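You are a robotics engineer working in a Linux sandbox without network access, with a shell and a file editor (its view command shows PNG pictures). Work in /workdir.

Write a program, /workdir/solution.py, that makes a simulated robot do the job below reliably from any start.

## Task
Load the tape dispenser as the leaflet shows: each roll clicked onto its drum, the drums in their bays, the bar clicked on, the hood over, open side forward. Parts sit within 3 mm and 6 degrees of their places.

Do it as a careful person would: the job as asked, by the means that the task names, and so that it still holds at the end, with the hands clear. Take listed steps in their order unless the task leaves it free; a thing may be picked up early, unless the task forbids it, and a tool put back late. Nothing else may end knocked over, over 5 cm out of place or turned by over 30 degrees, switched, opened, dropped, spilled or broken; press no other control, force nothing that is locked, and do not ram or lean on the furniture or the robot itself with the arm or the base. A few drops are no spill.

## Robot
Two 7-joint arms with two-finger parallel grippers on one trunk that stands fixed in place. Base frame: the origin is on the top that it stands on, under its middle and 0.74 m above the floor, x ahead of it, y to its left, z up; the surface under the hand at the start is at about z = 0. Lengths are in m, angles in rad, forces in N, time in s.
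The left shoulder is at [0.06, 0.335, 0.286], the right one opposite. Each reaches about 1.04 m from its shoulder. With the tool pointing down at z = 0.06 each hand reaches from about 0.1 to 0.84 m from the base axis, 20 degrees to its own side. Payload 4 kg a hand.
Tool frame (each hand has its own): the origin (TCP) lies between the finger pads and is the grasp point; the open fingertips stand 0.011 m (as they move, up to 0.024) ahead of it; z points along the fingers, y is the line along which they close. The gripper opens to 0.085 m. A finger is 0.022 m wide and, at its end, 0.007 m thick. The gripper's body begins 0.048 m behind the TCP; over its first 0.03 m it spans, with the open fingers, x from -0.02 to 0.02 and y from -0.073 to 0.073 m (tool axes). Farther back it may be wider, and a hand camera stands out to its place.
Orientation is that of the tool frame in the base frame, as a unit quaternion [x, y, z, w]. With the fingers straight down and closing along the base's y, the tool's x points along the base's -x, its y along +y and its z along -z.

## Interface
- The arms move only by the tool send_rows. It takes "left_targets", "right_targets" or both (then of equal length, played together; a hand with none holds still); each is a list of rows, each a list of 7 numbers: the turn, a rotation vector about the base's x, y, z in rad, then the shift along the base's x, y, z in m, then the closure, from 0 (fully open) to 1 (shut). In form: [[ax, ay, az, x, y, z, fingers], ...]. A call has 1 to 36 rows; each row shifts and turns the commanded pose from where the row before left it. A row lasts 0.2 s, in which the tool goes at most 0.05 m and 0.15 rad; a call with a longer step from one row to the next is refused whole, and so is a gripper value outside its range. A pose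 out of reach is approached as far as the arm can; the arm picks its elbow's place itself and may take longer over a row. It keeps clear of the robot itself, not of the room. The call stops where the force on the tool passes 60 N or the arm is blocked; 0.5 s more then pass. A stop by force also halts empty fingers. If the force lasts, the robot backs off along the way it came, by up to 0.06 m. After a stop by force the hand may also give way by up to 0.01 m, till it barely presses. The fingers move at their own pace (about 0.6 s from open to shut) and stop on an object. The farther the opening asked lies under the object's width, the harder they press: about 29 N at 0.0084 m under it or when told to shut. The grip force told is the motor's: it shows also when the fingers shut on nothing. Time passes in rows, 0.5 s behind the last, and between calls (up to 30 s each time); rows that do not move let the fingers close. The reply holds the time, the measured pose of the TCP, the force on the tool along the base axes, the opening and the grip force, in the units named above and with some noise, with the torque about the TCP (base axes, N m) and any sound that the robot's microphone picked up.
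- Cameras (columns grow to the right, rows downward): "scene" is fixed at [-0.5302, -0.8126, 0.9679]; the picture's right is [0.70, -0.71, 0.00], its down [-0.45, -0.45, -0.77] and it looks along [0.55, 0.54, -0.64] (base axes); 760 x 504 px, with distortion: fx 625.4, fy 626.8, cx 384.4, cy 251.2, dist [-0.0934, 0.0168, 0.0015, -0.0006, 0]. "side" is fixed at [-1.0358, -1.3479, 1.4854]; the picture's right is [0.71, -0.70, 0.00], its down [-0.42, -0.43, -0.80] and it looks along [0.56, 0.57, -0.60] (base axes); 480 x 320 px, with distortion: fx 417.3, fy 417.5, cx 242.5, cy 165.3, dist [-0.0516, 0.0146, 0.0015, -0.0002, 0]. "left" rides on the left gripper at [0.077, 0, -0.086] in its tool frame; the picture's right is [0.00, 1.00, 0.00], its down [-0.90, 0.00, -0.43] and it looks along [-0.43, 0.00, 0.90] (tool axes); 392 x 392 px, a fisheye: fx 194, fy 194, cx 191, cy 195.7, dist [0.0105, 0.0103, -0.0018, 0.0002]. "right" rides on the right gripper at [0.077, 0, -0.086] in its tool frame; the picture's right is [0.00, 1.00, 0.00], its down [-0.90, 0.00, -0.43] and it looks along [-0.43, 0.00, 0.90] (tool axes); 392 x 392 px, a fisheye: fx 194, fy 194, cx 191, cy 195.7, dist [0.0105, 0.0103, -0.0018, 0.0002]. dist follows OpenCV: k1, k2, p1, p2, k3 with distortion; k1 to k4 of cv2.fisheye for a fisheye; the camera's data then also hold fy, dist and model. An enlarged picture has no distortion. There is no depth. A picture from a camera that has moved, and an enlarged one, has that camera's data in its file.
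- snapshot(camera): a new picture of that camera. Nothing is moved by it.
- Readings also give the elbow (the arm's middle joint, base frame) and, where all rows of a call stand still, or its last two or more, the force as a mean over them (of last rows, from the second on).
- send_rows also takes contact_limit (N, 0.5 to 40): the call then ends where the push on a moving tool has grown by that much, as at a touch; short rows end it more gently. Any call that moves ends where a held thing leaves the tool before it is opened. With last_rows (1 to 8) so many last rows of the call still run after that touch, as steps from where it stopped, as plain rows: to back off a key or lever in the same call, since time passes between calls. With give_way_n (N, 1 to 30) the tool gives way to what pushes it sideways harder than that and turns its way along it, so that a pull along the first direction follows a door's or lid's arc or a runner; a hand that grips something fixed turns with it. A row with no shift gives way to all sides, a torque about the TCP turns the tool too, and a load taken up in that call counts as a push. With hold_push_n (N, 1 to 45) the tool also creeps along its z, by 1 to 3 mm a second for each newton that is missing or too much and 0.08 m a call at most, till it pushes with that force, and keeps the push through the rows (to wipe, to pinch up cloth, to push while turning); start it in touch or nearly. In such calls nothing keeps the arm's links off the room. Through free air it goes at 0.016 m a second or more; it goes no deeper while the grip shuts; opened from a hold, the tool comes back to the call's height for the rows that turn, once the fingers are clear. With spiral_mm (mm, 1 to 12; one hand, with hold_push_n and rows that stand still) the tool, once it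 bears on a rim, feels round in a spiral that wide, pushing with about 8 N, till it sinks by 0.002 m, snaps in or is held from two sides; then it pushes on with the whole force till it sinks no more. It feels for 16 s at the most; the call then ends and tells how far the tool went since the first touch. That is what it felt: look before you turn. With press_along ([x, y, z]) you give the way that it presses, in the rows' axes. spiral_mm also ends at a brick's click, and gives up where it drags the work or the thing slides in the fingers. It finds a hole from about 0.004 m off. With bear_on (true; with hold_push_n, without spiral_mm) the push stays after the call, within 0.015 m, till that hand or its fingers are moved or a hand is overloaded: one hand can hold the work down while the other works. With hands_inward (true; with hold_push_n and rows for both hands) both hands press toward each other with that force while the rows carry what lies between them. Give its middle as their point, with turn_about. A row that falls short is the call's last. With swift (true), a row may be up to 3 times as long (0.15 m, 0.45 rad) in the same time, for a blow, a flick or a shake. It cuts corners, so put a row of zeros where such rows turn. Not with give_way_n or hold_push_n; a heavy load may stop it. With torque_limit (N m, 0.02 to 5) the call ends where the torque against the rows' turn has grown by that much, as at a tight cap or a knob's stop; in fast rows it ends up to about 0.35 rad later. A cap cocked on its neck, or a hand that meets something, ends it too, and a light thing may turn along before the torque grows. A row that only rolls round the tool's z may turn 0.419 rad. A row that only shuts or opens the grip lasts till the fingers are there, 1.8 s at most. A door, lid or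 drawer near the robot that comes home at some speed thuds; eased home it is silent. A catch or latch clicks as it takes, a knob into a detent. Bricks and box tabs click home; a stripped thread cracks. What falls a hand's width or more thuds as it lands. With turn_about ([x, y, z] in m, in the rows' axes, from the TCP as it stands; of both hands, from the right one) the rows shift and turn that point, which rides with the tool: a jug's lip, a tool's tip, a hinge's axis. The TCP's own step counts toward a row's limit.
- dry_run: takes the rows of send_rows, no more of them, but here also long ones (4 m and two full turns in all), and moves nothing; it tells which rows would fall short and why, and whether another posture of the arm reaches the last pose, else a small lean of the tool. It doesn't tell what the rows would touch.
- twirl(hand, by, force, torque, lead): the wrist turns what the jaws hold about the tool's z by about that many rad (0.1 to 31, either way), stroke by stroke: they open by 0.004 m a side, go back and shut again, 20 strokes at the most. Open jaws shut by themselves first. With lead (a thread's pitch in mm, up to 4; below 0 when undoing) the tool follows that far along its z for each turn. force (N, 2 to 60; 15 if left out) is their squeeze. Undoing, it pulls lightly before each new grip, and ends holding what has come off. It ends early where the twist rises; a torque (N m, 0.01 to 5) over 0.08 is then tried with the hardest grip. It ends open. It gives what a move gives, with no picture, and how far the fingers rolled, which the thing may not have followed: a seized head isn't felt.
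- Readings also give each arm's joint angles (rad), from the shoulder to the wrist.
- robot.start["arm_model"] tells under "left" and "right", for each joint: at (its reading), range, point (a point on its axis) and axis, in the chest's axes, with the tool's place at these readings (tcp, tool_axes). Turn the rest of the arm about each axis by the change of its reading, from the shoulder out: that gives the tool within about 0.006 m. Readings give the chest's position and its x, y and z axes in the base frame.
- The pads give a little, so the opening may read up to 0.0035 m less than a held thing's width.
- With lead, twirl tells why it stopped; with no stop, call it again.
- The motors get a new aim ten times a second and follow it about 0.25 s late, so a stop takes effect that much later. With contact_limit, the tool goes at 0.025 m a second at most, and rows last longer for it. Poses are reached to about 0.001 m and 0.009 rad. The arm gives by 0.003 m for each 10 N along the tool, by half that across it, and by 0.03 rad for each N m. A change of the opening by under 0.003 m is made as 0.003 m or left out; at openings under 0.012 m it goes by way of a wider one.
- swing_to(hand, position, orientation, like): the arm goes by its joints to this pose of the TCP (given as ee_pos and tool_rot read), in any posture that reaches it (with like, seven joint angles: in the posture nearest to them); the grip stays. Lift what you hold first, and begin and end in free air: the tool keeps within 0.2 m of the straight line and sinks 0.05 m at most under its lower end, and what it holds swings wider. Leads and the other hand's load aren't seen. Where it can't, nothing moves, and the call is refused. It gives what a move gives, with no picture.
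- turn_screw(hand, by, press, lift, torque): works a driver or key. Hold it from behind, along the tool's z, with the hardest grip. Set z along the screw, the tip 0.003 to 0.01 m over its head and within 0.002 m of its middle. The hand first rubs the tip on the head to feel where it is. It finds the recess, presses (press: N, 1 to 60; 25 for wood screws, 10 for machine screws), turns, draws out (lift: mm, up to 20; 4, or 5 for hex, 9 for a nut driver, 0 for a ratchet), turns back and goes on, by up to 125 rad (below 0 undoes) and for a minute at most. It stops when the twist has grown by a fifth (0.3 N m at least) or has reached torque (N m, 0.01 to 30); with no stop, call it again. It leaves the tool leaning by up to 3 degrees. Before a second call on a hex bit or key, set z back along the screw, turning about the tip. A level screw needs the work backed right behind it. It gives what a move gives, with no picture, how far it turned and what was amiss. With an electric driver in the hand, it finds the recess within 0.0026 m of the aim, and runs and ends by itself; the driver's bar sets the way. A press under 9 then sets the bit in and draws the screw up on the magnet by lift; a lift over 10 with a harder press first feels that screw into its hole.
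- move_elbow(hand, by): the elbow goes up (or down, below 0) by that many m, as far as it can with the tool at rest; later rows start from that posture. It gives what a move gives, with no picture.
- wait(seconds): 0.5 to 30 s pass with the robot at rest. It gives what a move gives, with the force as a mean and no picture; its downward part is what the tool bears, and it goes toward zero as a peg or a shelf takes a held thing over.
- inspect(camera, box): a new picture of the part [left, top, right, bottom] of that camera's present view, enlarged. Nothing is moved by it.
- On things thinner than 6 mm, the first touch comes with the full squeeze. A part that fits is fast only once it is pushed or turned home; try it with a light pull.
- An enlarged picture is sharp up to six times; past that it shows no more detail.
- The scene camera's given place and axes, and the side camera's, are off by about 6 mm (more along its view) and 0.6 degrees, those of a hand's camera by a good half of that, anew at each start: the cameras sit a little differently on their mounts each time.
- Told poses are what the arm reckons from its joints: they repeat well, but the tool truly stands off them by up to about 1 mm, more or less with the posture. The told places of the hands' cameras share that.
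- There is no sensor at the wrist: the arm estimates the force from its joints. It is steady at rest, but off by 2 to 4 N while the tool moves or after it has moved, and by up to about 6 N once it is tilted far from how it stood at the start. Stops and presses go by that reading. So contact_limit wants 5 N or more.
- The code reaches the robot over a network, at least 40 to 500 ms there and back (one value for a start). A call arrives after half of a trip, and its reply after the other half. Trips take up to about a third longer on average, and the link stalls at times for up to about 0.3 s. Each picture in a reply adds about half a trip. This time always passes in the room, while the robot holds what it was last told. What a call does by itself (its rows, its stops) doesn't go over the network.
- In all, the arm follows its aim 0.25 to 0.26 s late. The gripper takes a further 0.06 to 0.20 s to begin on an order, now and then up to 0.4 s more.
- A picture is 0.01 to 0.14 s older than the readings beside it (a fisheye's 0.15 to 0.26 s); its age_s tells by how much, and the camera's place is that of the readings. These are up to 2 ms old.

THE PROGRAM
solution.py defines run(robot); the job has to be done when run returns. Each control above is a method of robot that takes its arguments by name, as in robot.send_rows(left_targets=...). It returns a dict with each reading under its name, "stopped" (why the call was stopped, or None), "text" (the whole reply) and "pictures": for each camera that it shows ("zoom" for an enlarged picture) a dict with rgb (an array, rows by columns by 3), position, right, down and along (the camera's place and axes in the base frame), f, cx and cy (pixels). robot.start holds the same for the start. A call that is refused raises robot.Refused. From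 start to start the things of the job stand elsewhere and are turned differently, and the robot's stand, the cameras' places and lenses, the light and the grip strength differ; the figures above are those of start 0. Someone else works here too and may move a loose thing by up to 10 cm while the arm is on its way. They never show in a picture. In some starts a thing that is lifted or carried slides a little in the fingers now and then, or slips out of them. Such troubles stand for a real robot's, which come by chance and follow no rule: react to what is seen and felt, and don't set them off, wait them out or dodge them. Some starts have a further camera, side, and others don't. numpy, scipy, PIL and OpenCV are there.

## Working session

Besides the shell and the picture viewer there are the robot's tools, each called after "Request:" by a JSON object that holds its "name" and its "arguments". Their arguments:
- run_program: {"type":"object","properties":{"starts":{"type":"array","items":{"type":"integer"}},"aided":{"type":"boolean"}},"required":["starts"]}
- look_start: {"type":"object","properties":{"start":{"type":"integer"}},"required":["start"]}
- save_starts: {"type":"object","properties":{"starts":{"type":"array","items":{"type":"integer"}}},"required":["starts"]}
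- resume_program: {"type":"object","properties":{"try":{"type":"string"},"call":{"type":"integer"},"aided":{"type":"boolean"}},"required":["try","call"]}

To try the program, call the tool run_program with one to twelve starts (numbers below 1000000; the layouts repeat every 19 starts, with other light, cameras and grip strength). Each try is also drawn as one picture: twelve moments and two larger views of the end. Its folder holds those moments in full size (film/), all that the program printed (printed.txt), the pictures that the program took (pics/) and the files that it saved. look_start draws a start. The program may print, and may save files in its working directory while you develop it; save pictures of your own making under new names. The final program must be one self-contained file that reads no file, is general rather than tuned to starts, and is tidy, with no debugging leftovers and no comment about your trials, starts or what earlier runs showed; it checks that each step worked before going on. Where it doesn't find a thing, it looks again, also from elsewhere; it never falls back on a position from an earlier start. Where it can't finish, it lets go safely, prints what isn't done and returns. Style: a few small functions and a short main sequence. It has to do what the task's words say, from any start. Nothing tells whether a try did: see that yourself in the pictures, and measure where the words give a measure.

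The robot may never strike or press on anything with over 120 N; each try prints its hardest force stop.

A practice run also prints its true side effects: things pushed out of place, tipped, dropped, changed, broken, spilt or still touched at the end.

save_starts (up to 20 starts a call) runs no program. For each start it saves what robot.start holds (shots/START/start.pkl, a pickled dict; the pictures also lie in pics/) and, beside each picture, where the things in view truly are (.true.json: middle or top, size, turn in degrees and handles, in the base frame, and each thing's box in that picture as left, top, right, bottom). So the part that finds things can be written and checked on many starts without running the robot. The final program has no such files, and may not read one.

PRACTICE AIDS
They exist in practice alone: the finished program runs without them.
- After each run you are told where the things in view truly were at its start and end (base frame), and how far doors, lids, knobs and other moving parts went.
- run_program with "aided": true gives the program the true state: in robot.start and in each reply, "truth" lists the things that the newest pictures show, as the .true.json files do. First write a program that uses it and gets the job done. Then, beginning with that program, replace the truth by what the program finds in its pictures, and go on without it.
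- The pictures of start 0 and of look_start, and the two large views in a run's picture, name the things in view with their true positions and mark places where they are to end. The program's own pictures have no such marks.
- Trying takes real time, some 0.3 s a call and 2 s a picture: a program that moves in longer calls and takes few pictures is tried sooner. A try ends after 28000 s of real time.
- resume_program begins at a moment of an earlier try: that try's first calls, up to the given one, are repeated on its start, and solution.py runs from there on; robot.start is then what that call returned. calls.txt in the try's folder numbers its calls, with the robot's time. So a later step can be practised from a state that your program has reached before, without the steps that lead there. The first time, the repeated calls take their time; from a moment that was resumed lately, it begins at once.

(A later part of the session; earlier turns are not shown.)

View /tmp/m.png

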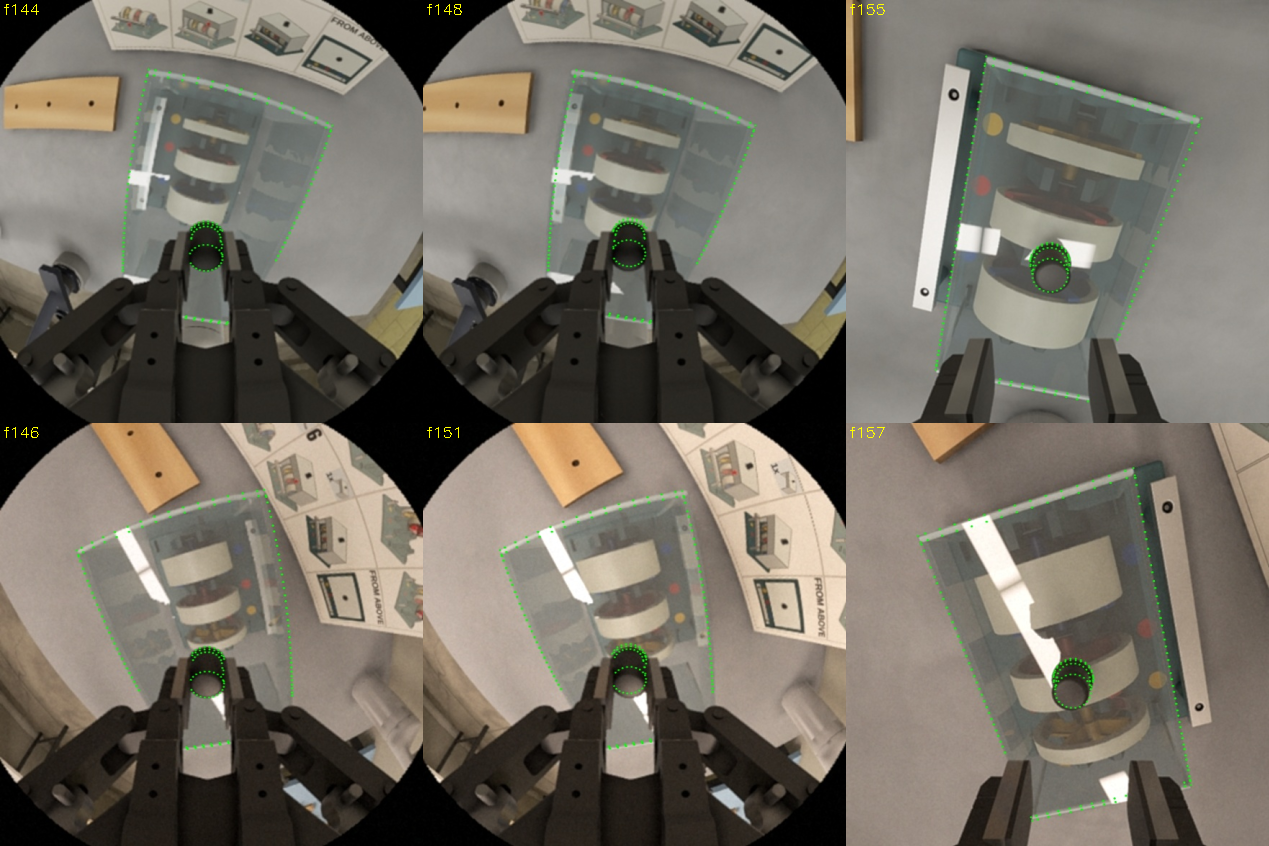

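```bash
cd /workdir; ls; wc -l src/*.py; cat src/a_shapes.py src/b_arm.py
```

```text
__pycache__
dev
mk.sh
mont.py
pics
runs
shots
solution.py
src
start0
truth.py
view
  292 src/a_shapes.py
  112 src/b_arm.py
  158 src/c_vision.py
  137 src/d_search.py
  119 src/e_things.py
  272 src/f_hand.py
  396 src/g_look.py
  483 src/h_job.py
 1969 total
"""Loads the tape dispenser: rolls onto drums, drums into their bays, then the bar and the hood.

Every thing has a small solid model. The models are found in the pictures by their edges and
colours, and the same models keep the arms clear of the things. A pose is a 4 x 4 matrix.
"""
import itertools
from collections import namedtuple
from functools import lru_cache

import cv2
import numpy as np
from scipy.optimize import least_squares
from scipy.sparse.csgraph import dijkstra
from scipy.spatial import ConvexHull, cKDTree
from scipy.spatial.distance import cdist
from scipy.spatial.transform import Rotation

MM = 0.001
DEG = np.pi / 180
X, Y, Z = np.eye(3)
RANDOM = np.random.default_rng(0)


class Trouble(Exception):
    """A step didn't work out."""


class Missing(Trouble):
    """A thing can't be found."""


class Refusal(Trouble):
    """The robot won't do a call."""


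# ---------------------------------------------------------------- poses

def frame(shift=(0, 0, 0), turn=(0, 0, 0)):
    """A pose, or a stack of them, from a shift and a rotation vector."""
    shift, turn = np.broadcast_arrays(shift, turn)
    pose = np.zeros((*shift.shape[:-1], 4, 4)) + np.eye(4)
    pose[..., :3, :3] = Rotation.from_rotvec(np.array(turn, float).reshape(-1, 3)).as_matrix().reshape(*turn.shape, 3)
    pose[..., :3, 3] = shift
    return pose


def spin(angle, axis=Z):
    return frame(turn=angle * np.asarray(axis))


def raised(pose, height):
    return frame(height * Z) @ pose


def axes_frame(y, z, origin=(0, 0, 0)):
    pose = frame(origin)
    pose[:3, :3] = np.column_stack([np.cross(y, z), y, z])
    return pose


def inverse(pose):
    return np.linalg.inv(pose)


def carry(pose, points):
    """The points as one pose, or each of a stack of poses, places them."""
    points = np.asarray(points, float)
    if points.ndim == 1:
        return pose[..., :3, :3] @ points + pose[..., :3, 3]
    return points @ np.swapaxes(pose[..., :3, :3], -1, -2) + pose[..., None, :3, 3]


def unit(v):
    return v / np.maximum(np.linalg.norm(v, axis=-1, keepdims=True), 1e-12)


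def turn_between(a, b):
    return Rotation.from_matrix(b[..., :3, :3] @ np.swapaxes(a[..., :3, :3], -1, -2)).as_rotvec()


def apart(a, b):
    """Distance and angle between poses."""
    return (np.linalg.norm(a[..., :3, 3] - b[..., :3, 3], axis=-1),
            np.linalg.norm(turn_between(a, b), axis=-1))


# ---------------------------------------------------------------- solid models (sizes in mm)

def box(x0, x1, y0, y1, z0, z1):
    return np.array(list(itertools.product((x0, x1), (y0, y1), (z0, z1))), float)


def circle(x, y, radius, z, count=24):
    angle = np.arange(count) * 2 * np.pi / count
    return np.column_stack([x + radius * np.cos(angle), y + radius * np.sin(angle), z + 0 * angle])


def peg(x, y, radius, z0, z1, top=None, count=24):
    return np.vstack([circle(x, y, radius, z0, count), circle(x, y, top or radius, z1, count)])


def slab(x0, x1, outline):
    """An outline in y and z, drawn out along x."""
    return np.array([(x, y, z) for x in (x0, x1) for y, z in outline], float)


def ring_edges(x, y, radius, z):
    points = circle(x, y, radius, z, max(12, int(2 * radius)))
    out = unit(points - (x, y, z))
    return np.stack([points * MM, np.cross(Z, out), 0 * out + Z, out], 1)


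def hull_edges(hull, step):
    """Samples along the edges: place, direction and the normals of the two faces."""
    samples = []
    for face, (corners, neighbours) in enumerate(zip(hull.simplices, hull.neighbors)):
        for k, other in enumerate(neighbours):
            n1, n2 = hull.equations[[face, other], :3]
            if face < other and n1 @ n2 < 0.9999:
                a, b = hull.points[np.delete(corners, k)]
                count = max(1, round(np.linalg.norm(b - a) / step))
                samples += [(a + (b - a) * (i + 0.5) / count, unit(b - a), n1, n2) for i in range(count)]
    return np.array(samples)


def hull_skin(hull, step=4 * MM):
    samples = []
    for a, b, c in hull.points[hull.simplices]:
        count = int(max(np.linalg.norm([b - a, c - a, c - b], axis=1)) / step) + 1
        u, v = np.nonzero(np.add.outer(np.arange(count + 1), np.arange(count + 1)) <= count)
        samples.append(a + np.outer(u / count, b - a) + np.outer(v / count, c - a))
    return np.vstack(samples)


def thinned(points, step):
    """Indices of one point for each cell of a grid."""
    return np.unique(np.floor(points / step + 0.37), axis=0, return_index=True)[1]


def inside(solids, points):
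    return np.any([np.all(points @ s[:, :3].T + s[:, 3] < 0, 1) for s in solids], 0)


def hidden(solids, points, eye):
    """Which points have one of the convex solids between them and the eye."""
    covered = np.zeros(len(points), bool)
    for planes in solids:
        height = points @ planes[:, :3].T + planes[:, 3] + 0.3 * MM
        rise = (eye - points) @ planes[:, :3].T
        cross = -height / np.where(np.abs(rise) < 1e-12, 1e-12, rise)
        enter = np.where(rise < 0, cross, 0).max(1).clip(0)
        covered |= enter < np.where(rise > -1e-12, cross, 1).min(1).clip(None, 1)
    return covered


class Shape:
    """Convex pieces, given by their corners, with rings drawn on them and patches of colour.

    Creases show from every side; edges of round pieces show only as outlines.
    Clear pieces take up room but hide nothing.
    """

    def __init__(self, pieces, paint, rings=(), drawn=None, clear=(), step=3):
        def hulls(corner_sets):
            return [ConvexHull(corners * MM) for corners in corner_sets]

        self.solids = [np.unique(hull.equations.round(7), axis=0) for hull in hulls(pieces)]
        edges = np.concatenate([hull_edges(hull, step * MM) for hull in hulls(drawn or pieces)])
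        if not drawn:
            place, _, n1, n2 = edges.transpose(1, 0, 2)
            filled = sum(inside(self.solids, place + 0.4 * MM * (i * n1 + j * n2))
                         for i, j in ((1, -1), (1, 1), (-1, 1)))
            edges = edges[filled % 2 == 0]
        sharp = np.sum(edges[:, 2] * edges[:, 3], 1) < 0.9
        self.creases = np.concatenate([edges[sharp]] + [ring_edges(*ring) for ring in rings])
        self.outlines = edges[~sharp]
        skin = np.vstack([hull_skin(hull) for hull in hulls([*pieces, *clear])])
        self.skin = skin[thinned(skin, 3 * MM)]
        self.paint = {colour: np.array(points, float) * MM for colour, points in paint.items()}

    def join(self, other, pose):
        """Takes in another shape that sits on this one."""
        def moved(edges):
            return edges @ pose[:3, :3].T + np.outer((1, 0, 0, 0), pose[:3, 3])

        self.creases = np.concatenate([self.creases, moved(other.creases)])
        self.outlines = np.concatenate([self.outlines, moved(other.outlines)])
        self.skin = np.vstack([self.skin, carry(pose, other.skin)])
        self.solids += [planes @ inverse(pose) for planes in other.solids]
        self.paint.update({colour: carry(pose, points) for colour, points in other.paint.items()})
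        return self

    def visible(self, eye):
        """The edge samples that show from a place given in the shape's own frame."""
        place, _, n1, n2 = self.outlines.transpose(1, 0, 2)
        grazed = np.sum(n1 * (eye - place), 1) * np.sum(n2 * (eye - place), 1) < 0
        edges = np.concatenate([self.creases, self.outlines[grazed]])
        return edges[~hidden(self.solids, edges[:, 0], eye)]


def lattice(xs, ys, z):
    return list(itertools.product(xs, ys, [z]))


ROLL_WIDTH = {"yellow": 12, "red": 24, "blue": 36}
BAY_X = {"yellow": -60, "red": -12, "blue": 48}
AXLE_Y, AXLE_Z = 16, 70
ROLL_OUTER, ROLL_INNER, ROLL_SEAT = 45.5, 38, 13
POST_X, POST_Y, POST_Z = 72, -70, 52
PLATE_Z = 14
HOLES_X, HOLE_FLOOR = (-102, 0, 102), 4
QUARTERS = [spin(k * 90 * DEG) for k in range(4)]


def dispenser_shape():
    pieces = [box(-105, 105, -86, 86, 0, PLATE_Z)]
    for x, web in ((-81, (-7, 0)), (-39, (-1.5, 1.5)), (15, (-1.5, 1.5)), (81, (0, 7))):
        for side in (-1, 1):
            outline = ((5.4, PLATE_Z), (36, PLATE_Z), (17, 84), (10.4, 84), (5.4, 76))
            pieces.append(slab(x - 7, x + 7, [(AXLE_Y + side * y, z) for y, z in outline]))
        pieces.append(box(x - 7, x + 7, AXLE_Y - 5.4, AXLE_Y + 5.4, PLATE_Z, 65))
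        pieces.append(box(x + web[0], x + web[1], AXLE_Y - 5.4, AXLE_Y + 5.4, 65, 76))
    for side in (-1, 1):
        pieces.append(peg(side * POST_X, POST_Y, 6, PLATE_Z, POST_Z))
        pieces.append(peg(side * POST_X, POST_Y, 2.7, POST_Z, 62))
        pieces += [box(side * 88 - 10, side * 88 + 10, y - 2, y + 2, PLATE_Z, 20) for y in (-42, 74.5)]
    dots = {"yellow": -61, "red": -12, "blue": 49}
    paint = {"teal": lattice(range(-96, 97, 24), (-78, -34, 16, 64), PLATE_Z)}
    return Shape(pieces, paint, rings=[(x, -51, 8.5, PLATE_Z) for x in dots.values()], step=4)


def drum_pieces(width):
    top = ROLL_SEAT + width
    spoke = slab(-2, 2, ((0, ROLL_SEAT), (37.5, ROLL_SEAT), (37.5, top - 4), (34.5, top), (0, top)))
    arms = [carry(turn, piece) for turn in QUARTERS for piece in (spoke, box(-5, 5, 0, 43, 10, ROLL_SEAT))]
    return [peg(0, 0, 5, 0, top + 13), peg(0, 0, 10, 10, top)] + arms


def drum_paint(colour):
    top = ROLL_SEAT + ROLL_WIDTH[colour]
    spoke = [(r, 0, top - 1) for r in (6, 14, 22, 30)] + [(r, 0, ROLL_SEAT - 1) for r in (22, 38)] + [(0, 0, top + 8)]
    return {colour: [carry(turn, point) for turn in QUARTERS for point in spoke]}


def roll_shape(width):
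    rims = [circle(0, 0, r, z) for r in (ROLL_INNER + 0.6, ROLL_OUTER - 0.3) for z in (0.3, width - 0.3)]
    pieces = [np.vstack([rim[[k - 1, k]] for rim in rims]) for k in range(24)]
    paint = {"cream": [*circle(0, 0, 41.7, width, 16), *circle(0, 0, 42.5, 0.15 * width, 16)]}
    return Shape(pieces, paint, rings=[(0, 0, ROLL_INNER, z) for z in (0, width)],
                 drawn=[peg(0, 0, ROLL_OUTER, 0, width, count=64)])


def drum_shape(colour):
    return Shape(drum_pieces(ROLL_WIDTH[colour]), drum_paint(colour), step=2.5)


def loaded_shape(colour, pinch=0.0):
    """A drum with its roll, which a grip across its faces makes narrower by a share."""
    width = ROLL_WIDTH[colour]
    return drum_shape(colour).join(roll_shape(width * (1 - pinch)), frame((ROLL_SEAT + width * pinch / 2) * MM * Z))


def bar_shape():
    return Shape([box(-88, 88, -8, 8, -6, 6)], {"steel": lattice(range(-56, 57, 14), [0], 6)},
                 rings=[(x, 0, 3.6, z) for x in (-POST_X, POST_X) for z in (-6, 6)])


def hood_shape():
    """Of the clear sheets, only the lid's edges show reliably."""
    knob = [peg(0, 0, 11.5, 112, 115), peg(0, 0, 9.5, 115, 135)]
    walls = [box(-92, 92, -55, 55, 0, 112)]
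    lid = [box(x, x + length, -55, 55, 111.9, 112) for x, length in ((-92, 184), (-89, 178))]
    return Shape(knob, {"black": [*circle(0, 0, 4, 132, 6), *circle(0, 0, 4, 122, 6)]},
                 drawn=knob + lid, clear=walls, step=8)


def board_shape():
    paint = {"wood": lattice((-140, -70, -35, 35, 70, 140), (-36, -18, 18, 36), PLATE_Z)}
    return Shape([box(-150, 150, -48, 48, 0, PLATE_Z)], paint,
                 rings=[(x, 0, 5.3, PLATE_Z) for x in HOLES_X], step=5)


def leaflet_shape():
    sheet = [(x, -96 + 148 * k, 265 * k) for x in range(-180, 181, 40) for k in (0.12, 0.36, 0.6, 0.84)]
    return Shape([slab(-210, 210, ((-96, 0), (52, 266), (96, 0)))], {"cream": sheet}, step=10)


def carton_shape():
    return Shape([box(-100, 100, -55, 55, 0, 110)], {"wood": lattice(range(-80, 81, 40), (-40, 0, 40), 110)},
                 step=6)


# ---------------------------------------------------------------- the robot's body

SIDES = ("left", "right")
OPEN = 0.085
FINGER_STEP = OPEN / 255
PAD_HALF = 0.011


def tip_reach(opening):
    """How far the fingertips stand ahead of the TCP."""
    return 0.011 + np.sqrt(0.0567 ** 2 - (opening / 2 - 0.0055) ** 2) - 0.043


def box_balls(x0, x1, y0, y1, z0, z1, radius):
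    """Balls (x, y, z, radius) that fill a box given in mm."""
    spans = [np.linspace(a + radius, b - radius, int(np.ceil((b - a - 2 * radius) / (1.5 * radius))) + 1)
             if b - a > 2 * radius else [(a + b) / 2] for a, b in ((x0, x1), (y0, y1), (z0, z1))]
    return np.array(list(itertools.product(*spans, [radius]))) * MM


def rod_balls(a, b, radius, count):
    """Balls along the line from a to b, or along each of many such lines."""
    centres = a[..., None, :] + np.linspace(0, 1, count)[:, None] * (b - a)[..., None, :]
    return np.concatenate([centres, np.full((*centres.shape[:-1], 1), radius)], -1)


@lru_cache(maxsize=None)
def hand_balls(opening):
    gap, tip = opening / 2 / MM, tip_reach(opening) / MM
    finger = np.vstack([box_balls(-12, 12, gap - 0.5, gap + 8, tip - 16, tip + 0.5, 4.3),
                        box_balls(-12.5, 12.5, gap - 0.5, gap + 13.5, tip - 42, tip - 7, 7),
                        box_balls(-16, 16, gap, gap + 31, tip - 64, tip - 33, 13),
                        box_balls(-22, 22, 0, 64 + gap / 4, -98, -42, 22)])
    return np.vstack([finger, finger * (1, -1, 1, 1), box_balls(-40, 40, -40, 40, -190, -80, 40),
                      box_balls(-57, -25, -28, 28, -122, -78, 16), box_balls(30, 98, -26, 26, -116, -80, 18),
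                      box_balls(30, 78, -48, 48, -168, -132, 18)])


def placed_balls(pose, balls):
    centres = carry(pose, balls[:, :3])
    return np.concatenate([centres, np.broadcast_to(balls[:, 3:], (*centres.shape[:-1], 1))], -1)


MAST = np.vstack([box_balls(-58, 58, -58, 58, -30, 110, 58), box_balls(-130, 90, -45, 45, 60, 130, 35),
                  rod_balls(np.array([0.01, 0, 0.1]), np.array([-0.21, 0, 0.95]), 0.03, 30),
                  box_balls(-260, -120, -80, 80, 850, 980, 60)])


class Chain:
    """Kinematics of one arm, for many postures at once."""

    def __init__(self, start, side):
        model = start["arm_model"][side]
        chest = axes_frame(*np.array(start["chest axes"])[1:], start["chest position"])
        self.zero, self.limits = np.array(model["at"]), np.array(model["range"])
        self.points = carry(chest, model["point"])
        self.axes = unit(np.array(model["axis"]) @ chest[:3, :3].T)
        self.cross = np.cross(np.eye(3), self.axes[:, None])
        self.tool = chest @ axes_frame(*unit(np.array(model["tool_axes"]))[1:], model["tcp"])
        self.column = rod_balls(self.points[0] * (1, 1, 0), self.points[1] + 0.02 * Z, 0.06, 10)
        self.folded = rod_balls(self.points[1], self.points[1] + 0.3 * Z, 0.085, 6)

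    def forward(self, joints):
        """Tool poses, and a point and the axis of each joint."""
        turn = (np.atleast_2d(joints) - self.zero)[..., None, None]
        steps = np.eye(3) + np.sin(turn) * self.cross + (1 - np.cos(turn)) * (self.cross @ self.cross)
        link = np.tile(np.eye(4), (len(turn), 1, 1))
        points, axes = [], []
        for k in range(7):
            points.append(carry(link, self.points[k]))
            axes.append(link[:, :3, :3] @ self.axes[k])
            link[:, :3, :3] = link[:, :3, :3] @ steps[:, k]
            link[:, :3, 3] = points[-1] - link[:, :3, :3] @ self.points[k]
        return link @ self.tool, np.stack(points, 1), np.stack(axes, 1)

    def facing(self, bearing, lean=0.3, bend=1.7):
        """Elbow-up postures toward these bearings, with the tool pointing down."""
        bearing = np.atleast_1d(bearing)
        joints = np.tile([0, lean, 0, bend, 0, np.pi - lean - bend, 0.0], (len(bearing), 1))
        joints[:, 0] = bearing * self.axes[0, 2]
        return joints

    def solve(self, poses, joints=None):
        """Postures with the elbow up that reach the poses, and which of them do."""
        if joints is None:
            wrist = carry(poses, -0.31 * Z) - self.points[0]
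            joints = self.facing(np.arctan2(wrist[:, 1], wrist[:, 0]).clip(-2.6, 2.6))
            tool, _, axes = self.forward(joints)
            joints[:, 6] = np.arctan2(np.sum(np.cross(tool[:, :3, 1], poses[:, :3, 1]) * axes[:, 6], 1),
                                      np.sum(tool[:, :3, 1] * poses[:, :3, 1], 1))
        joints = np.array(np.broadcast_to(joints, (len(poses), 7)))
        for rounds_left in range(28, 0, -1):
            tool, points, axes = self.forward(joints)
            miss = np.hstack([poses[:, :3, 3] - tool[:, :3, 3], 0.3 * turn_between(tool, poses)])
            rates = np.concatenate([np.cross(axes, tool[:, None, :3, 3] - points), 0.3 * axes], 2)
            drift = np.outer(-0.3 * joints[:, 2] * (rounds_left > 5), np.eye(7)[2])
            wanted = miss - np.einsum("nj,nji->ni", drift, rates)
            damped = np.swapaxes(rates, 1, 2) @ rates + 2e-4 * np.eye(6)
            step = drift + (rates @ np.linalg.solve(damped, wanted[..., None]))[..., 0]
            joints += step / np.maximum(1, np.abs(step).max(1, keepdims=True) / 0.4)
            joints[:, 6] = (joints[:, 6] + np.pi) % (2 * np.pi) - np.pi
            joints[:, :6] = joints[:, :6].clip(self.limits[:6, 0] + 0.04, self.limits[:6, 1] - 0.04)
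        return joints, (np.linalg.norm(miss, axis=1) < 0.5 * MM) & (np.abs(joints[:, 6]) < 2.9)

    def balls(self, joints, carried):
        """The moving links, then the balls that ride with the tool."""
        tool, points, _ = self.forward(joints)
        shoulder, elbow, wrist = points[:, 1], points[:, 3], points[:, 5]
        return np.concatenate([rod_balls(shoulder, elbow, 0.064, 10)[:, 2:], rod_balls(elbow, wrist, 0.058, 8),
                               rod_balls(wrist, carry(tool, -0.19 * Z), 0.05, 4), placed_balls(tool, carried)], 1)
```

```bash
cd /workdir; cat src/c_vision.py
```

```text
# ---------------------------------------------------------------- pictures

def camera_pose(picture):
    axes = np.column_stack([picture["right"], picture["down"], picture["along"]])
    return frame(picture["position"], Rotation.from_matrix(axes).as_rotvec())


class View:
    """A picture with its camera, and the balls of the robot that may be in the way."""

    def __init__(self, picture, camera, mounts, body):
        self.rgb, self.camera, self.mounts = picture["rgb"], camera, mounts
        self.told = camera_pose(picture)
        self.focal = np.array([picture["f"], picture.get("fy", picture["f"])])
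        self.middle = np.array([picture["cx"], picture["cy"]])
        self.model, self.lens = picture.get("model"), picture.get("dist")
        self.size = np.array(self.rgb.shape[1::-1])
        self.body = body[np.linalg.norm(body[:, :3] - picture["position"], axis=1) > body[:, 3] + 0.02]
        self.cache = {}

    @property
    def pose(self):
        return self.told @ self.mounts[self.camera]

    def project(self, points):
        """Pixels of the points; far outside the picture for those that the lens doesn't take in."""
        pose = self.pose
        local = (points - pose[:3, 3]) @ pose[:3, :3]
        flat = local[..., :2] / np.maximum(local[..., 2:], 1e-6)
        square = np.sum(flat * flat, -1, keepdims=True).clip(1e-12, 9)
        if self.model == "fisheye":
            angle = np.arctan(np.sqrt(square))
            flat = flat * angle * np.polyval([*self.lens[::-1], 1], angle * angle) / np.sqrt(square)
        elif self.model:
            k1, k2, p1, p2, k3 = self.lens
            skew = np.array([p2, p1])
            flat = flat * (np.polyval([k3, k2, k1, 1], square) + 2 * flat @ skew[:, None]) + square * skew
        return np.where(square < 3.5, flat * self.focal + self.middle, -1e4)

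    def shows(self, points, margin=3):
        """Which points are in the picture and not behind the robot."""
        pixels = self.project(points)
        shown = np.all((pixels > margin) & (pixels < self.size - 1 - margin), 1)
        eye = self.pose[:3, 3]
        rays, centres = points[shown] - eye, self.body[:, :3] - eye
        along = unit(rays) @ centres.T
        gap = self.body[:, 3] ** 2 - np.sum(centres * centres, 1) + along ** 2
        front = along - np.sqrt(gap.clip(0)) < np.linalg.norm(rays, axis=1, keepdims=True)
        shown[shown] = ~np.any((gap > 0) & (along > 0) & front, 1)
        return shown

    def edge_field(self, blur):
        """The structure tensor of the picture, with the level of its grain."""
        if blur not in self.cache:
            self.cache[blur] = edge_tensor(self.rgb.astype(np.float32), blur)
        return self.cache[blur]

    def edge_pull(self, width):
        """The directions of the picture's edges, smeared over so many pixels."""
        tensor, grain = self.edge_field(1.2)
        return cv2.GaussianBlur(tensor[..., 1:] / (tensor[..., :1] + 8 * grain), (0, 0), max(0.8, width))

    def scale(self, point):
        """Pixels for each metre at a point."""
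        return self.focal[0] / np.linalg.norm(point - self.pose[:3, 3])


def edge_tensor(image, blur):
    """For each pixel the edge's energy and its direction, as cosine and sine of twice the angle."""
    image = cv2.GaussianBlur(image, (0, 0), blur)
    across, down = cv2.Sobel(image, -1, 1, 0), cv2.Sobel(image, -1, 0, 1)
    xx, yy, xy = (cv2.transform(product, np.ones((1, 3), np.float32))
                  for product in (across * across, down * down, across * down))
    return np.dstack([xx + yy, xx - yy, 2 * xy]), float(np.median((xx + yy)[::3, ::3])) + 1e-6


def sample(image, pixels):
    pixels = pixels.astype(np.float32)
    return cv2.remap(image, pixels[..., 0], pixels[..., 1], cv2.INTER_LINEAR)


def doubled(normals):
    return np.stack([normals[..., 0] ** 2 - normals[..., 1] ** 2, 2 * normals[..., 0] * normals[..., 1]], -1)


# ---------------------------------------------------------------- fitting a model to close views

class Outline:
    """The edges of a model in one view, and how they move there with the model's parameters."""

    def __init__(self, view, edges, place, values):
        self.view = view
        points = place(values, edges[:, 0])
        self.pixels = view.project(points)
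        along = unit(view.project(place(values, edges[:, 0] + 0.1 * MM * edges[:, 1])) - self.pixels)
        self.normals = along[:, ::-1] * (1, -1)
        self.rates = np.stack([(view.project(place(values + nudge, edges[:, 0])) - self.pixels) / 1e-5
                               for nudge in 1e-5 * np.eye(len(values))], -1).clip(-1e5, 1e5)
        self.scale = view.scale(points.mean(0))

    def support(self, steps, slack):
        """How well the picture's edges bear out each of many steps of the parameters."""
        field = self.view.edge_pull(slack * self.scale)
        some = slice(None, None, 1 + len(self.pixels) // 250)
        pixels = self.pixels[some] + np.moveaxis(self.rates[some] @ steps.T, -1, 0)
        return np.sum(sample(field, pixels) * doubled(self.normals[some]), (1, 2)) * some.step

    def match(self, reach):
        """Offset (m) of the nearest like edge across each sample, and the trust in it."""
        tensor, grain = self.view.edge_field(1.0)
        span = max(2.0, round(reach * self.scale))
        offsets = np.arange(-span, span + 0.1, 0.5)
        line = sample(tensor, self.pixels[:, None] + offsets[:, None] * self.normals[:, None])
        response = np.sum(line[..., 1:] * doubled(self.normals)[:, None], -1)
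        before, here, after = response[:, :-2], response[:, 1:-1], response[:, 2:]
        trust = (here / (line[:, 1:-1, 0] + 6 * grain) * (here >= before) * (here > after)).clip(0)
        merit = trust * np.exp(-0.7 * (offsets[1:-1] / span) ** 2) * here.clip(1e-9) ** 0.15
        best = np.arange(len(merit)), merit.argmax(1)
        vertex = (before - after)[best] / (before - 2 * here + after)[best].clip(None, -1e-9)
        return (offsets[1:-1][best[1]] + 0.25 * vertex.clip(-1, 1)) / self.scale, trust[best]


def fit(views, edges_in, place, spread):
    """The parameters that lay a model's edges on those of the pictures, and the share that fits.

    place(values, points) puts model points into the room; spread tells how far each value
    may be from zero. A random search that narrows is followed by robust least squares.
    """
    def outlines(values):
        return [Outline(view, edges, place, values) for view, edges in shown if len(edges) > 5]

    values, cover = np.zeros(len(spread)), np.diag(spread ** 2)
    shown = [(view, edges_in(values, view)) for view in views]
    for slack in (2.0, 1.5, 1.1, 0.8, 0.6, 0.4):
        if not (lines := outlines(values)):
            return values, 0.0
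        steps = np.vstack([0 * values, RANDOM.multivariate_normal(0 * values, cover, 1200)])
        merit = sum(line.support(steps, slack * MM) for line in lines)
        merit *= np.exp(-0.02 * np.mean(((values + steps) / spread) ** 2, 1))
        best = steps[np.argsort(-merit)[:24]]
        cover = 1.5 * np.cov(best.T) + 0.08 * cover
        values = values + best[0]
    shown = [(view, edges_in(values, view)) for view in views]
    for reach in (2.0, 1.5, 1.0, 1.0, 0.8):
        if not (lines := outlines(values)):
            return values, 0.0
        rates = np.vstack([np.einsum("ni,nij->nj", k.normals, k.rates) / k.scale for k in lines])
        offset, trust = np.hstack([line.match(reach * MM) for line in lines])
        pixel = np.hstack([np.full(len(k.pixels), max(1 / k.scale, 0.3 * MM)) for k in lines])
        step = 0 * values
        for _ in range(5):
            weight = trust ** 2 / (pixel ** 2 * reach + (offset - rates @ step) ** 2) / 8
            step = np.linalg.solve(rates.T @ (rates * weight[:, None]) + np.diag(spread ** -2.0),
                                   rates.T @ (weight * offset) - values / spread ** 2)
        values = values + step
    return values, float(np.mean((trust > 0.4) & (np.abs(offset - rates @ step) < 0.25 * MM + 0.7 * pixel)))
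```

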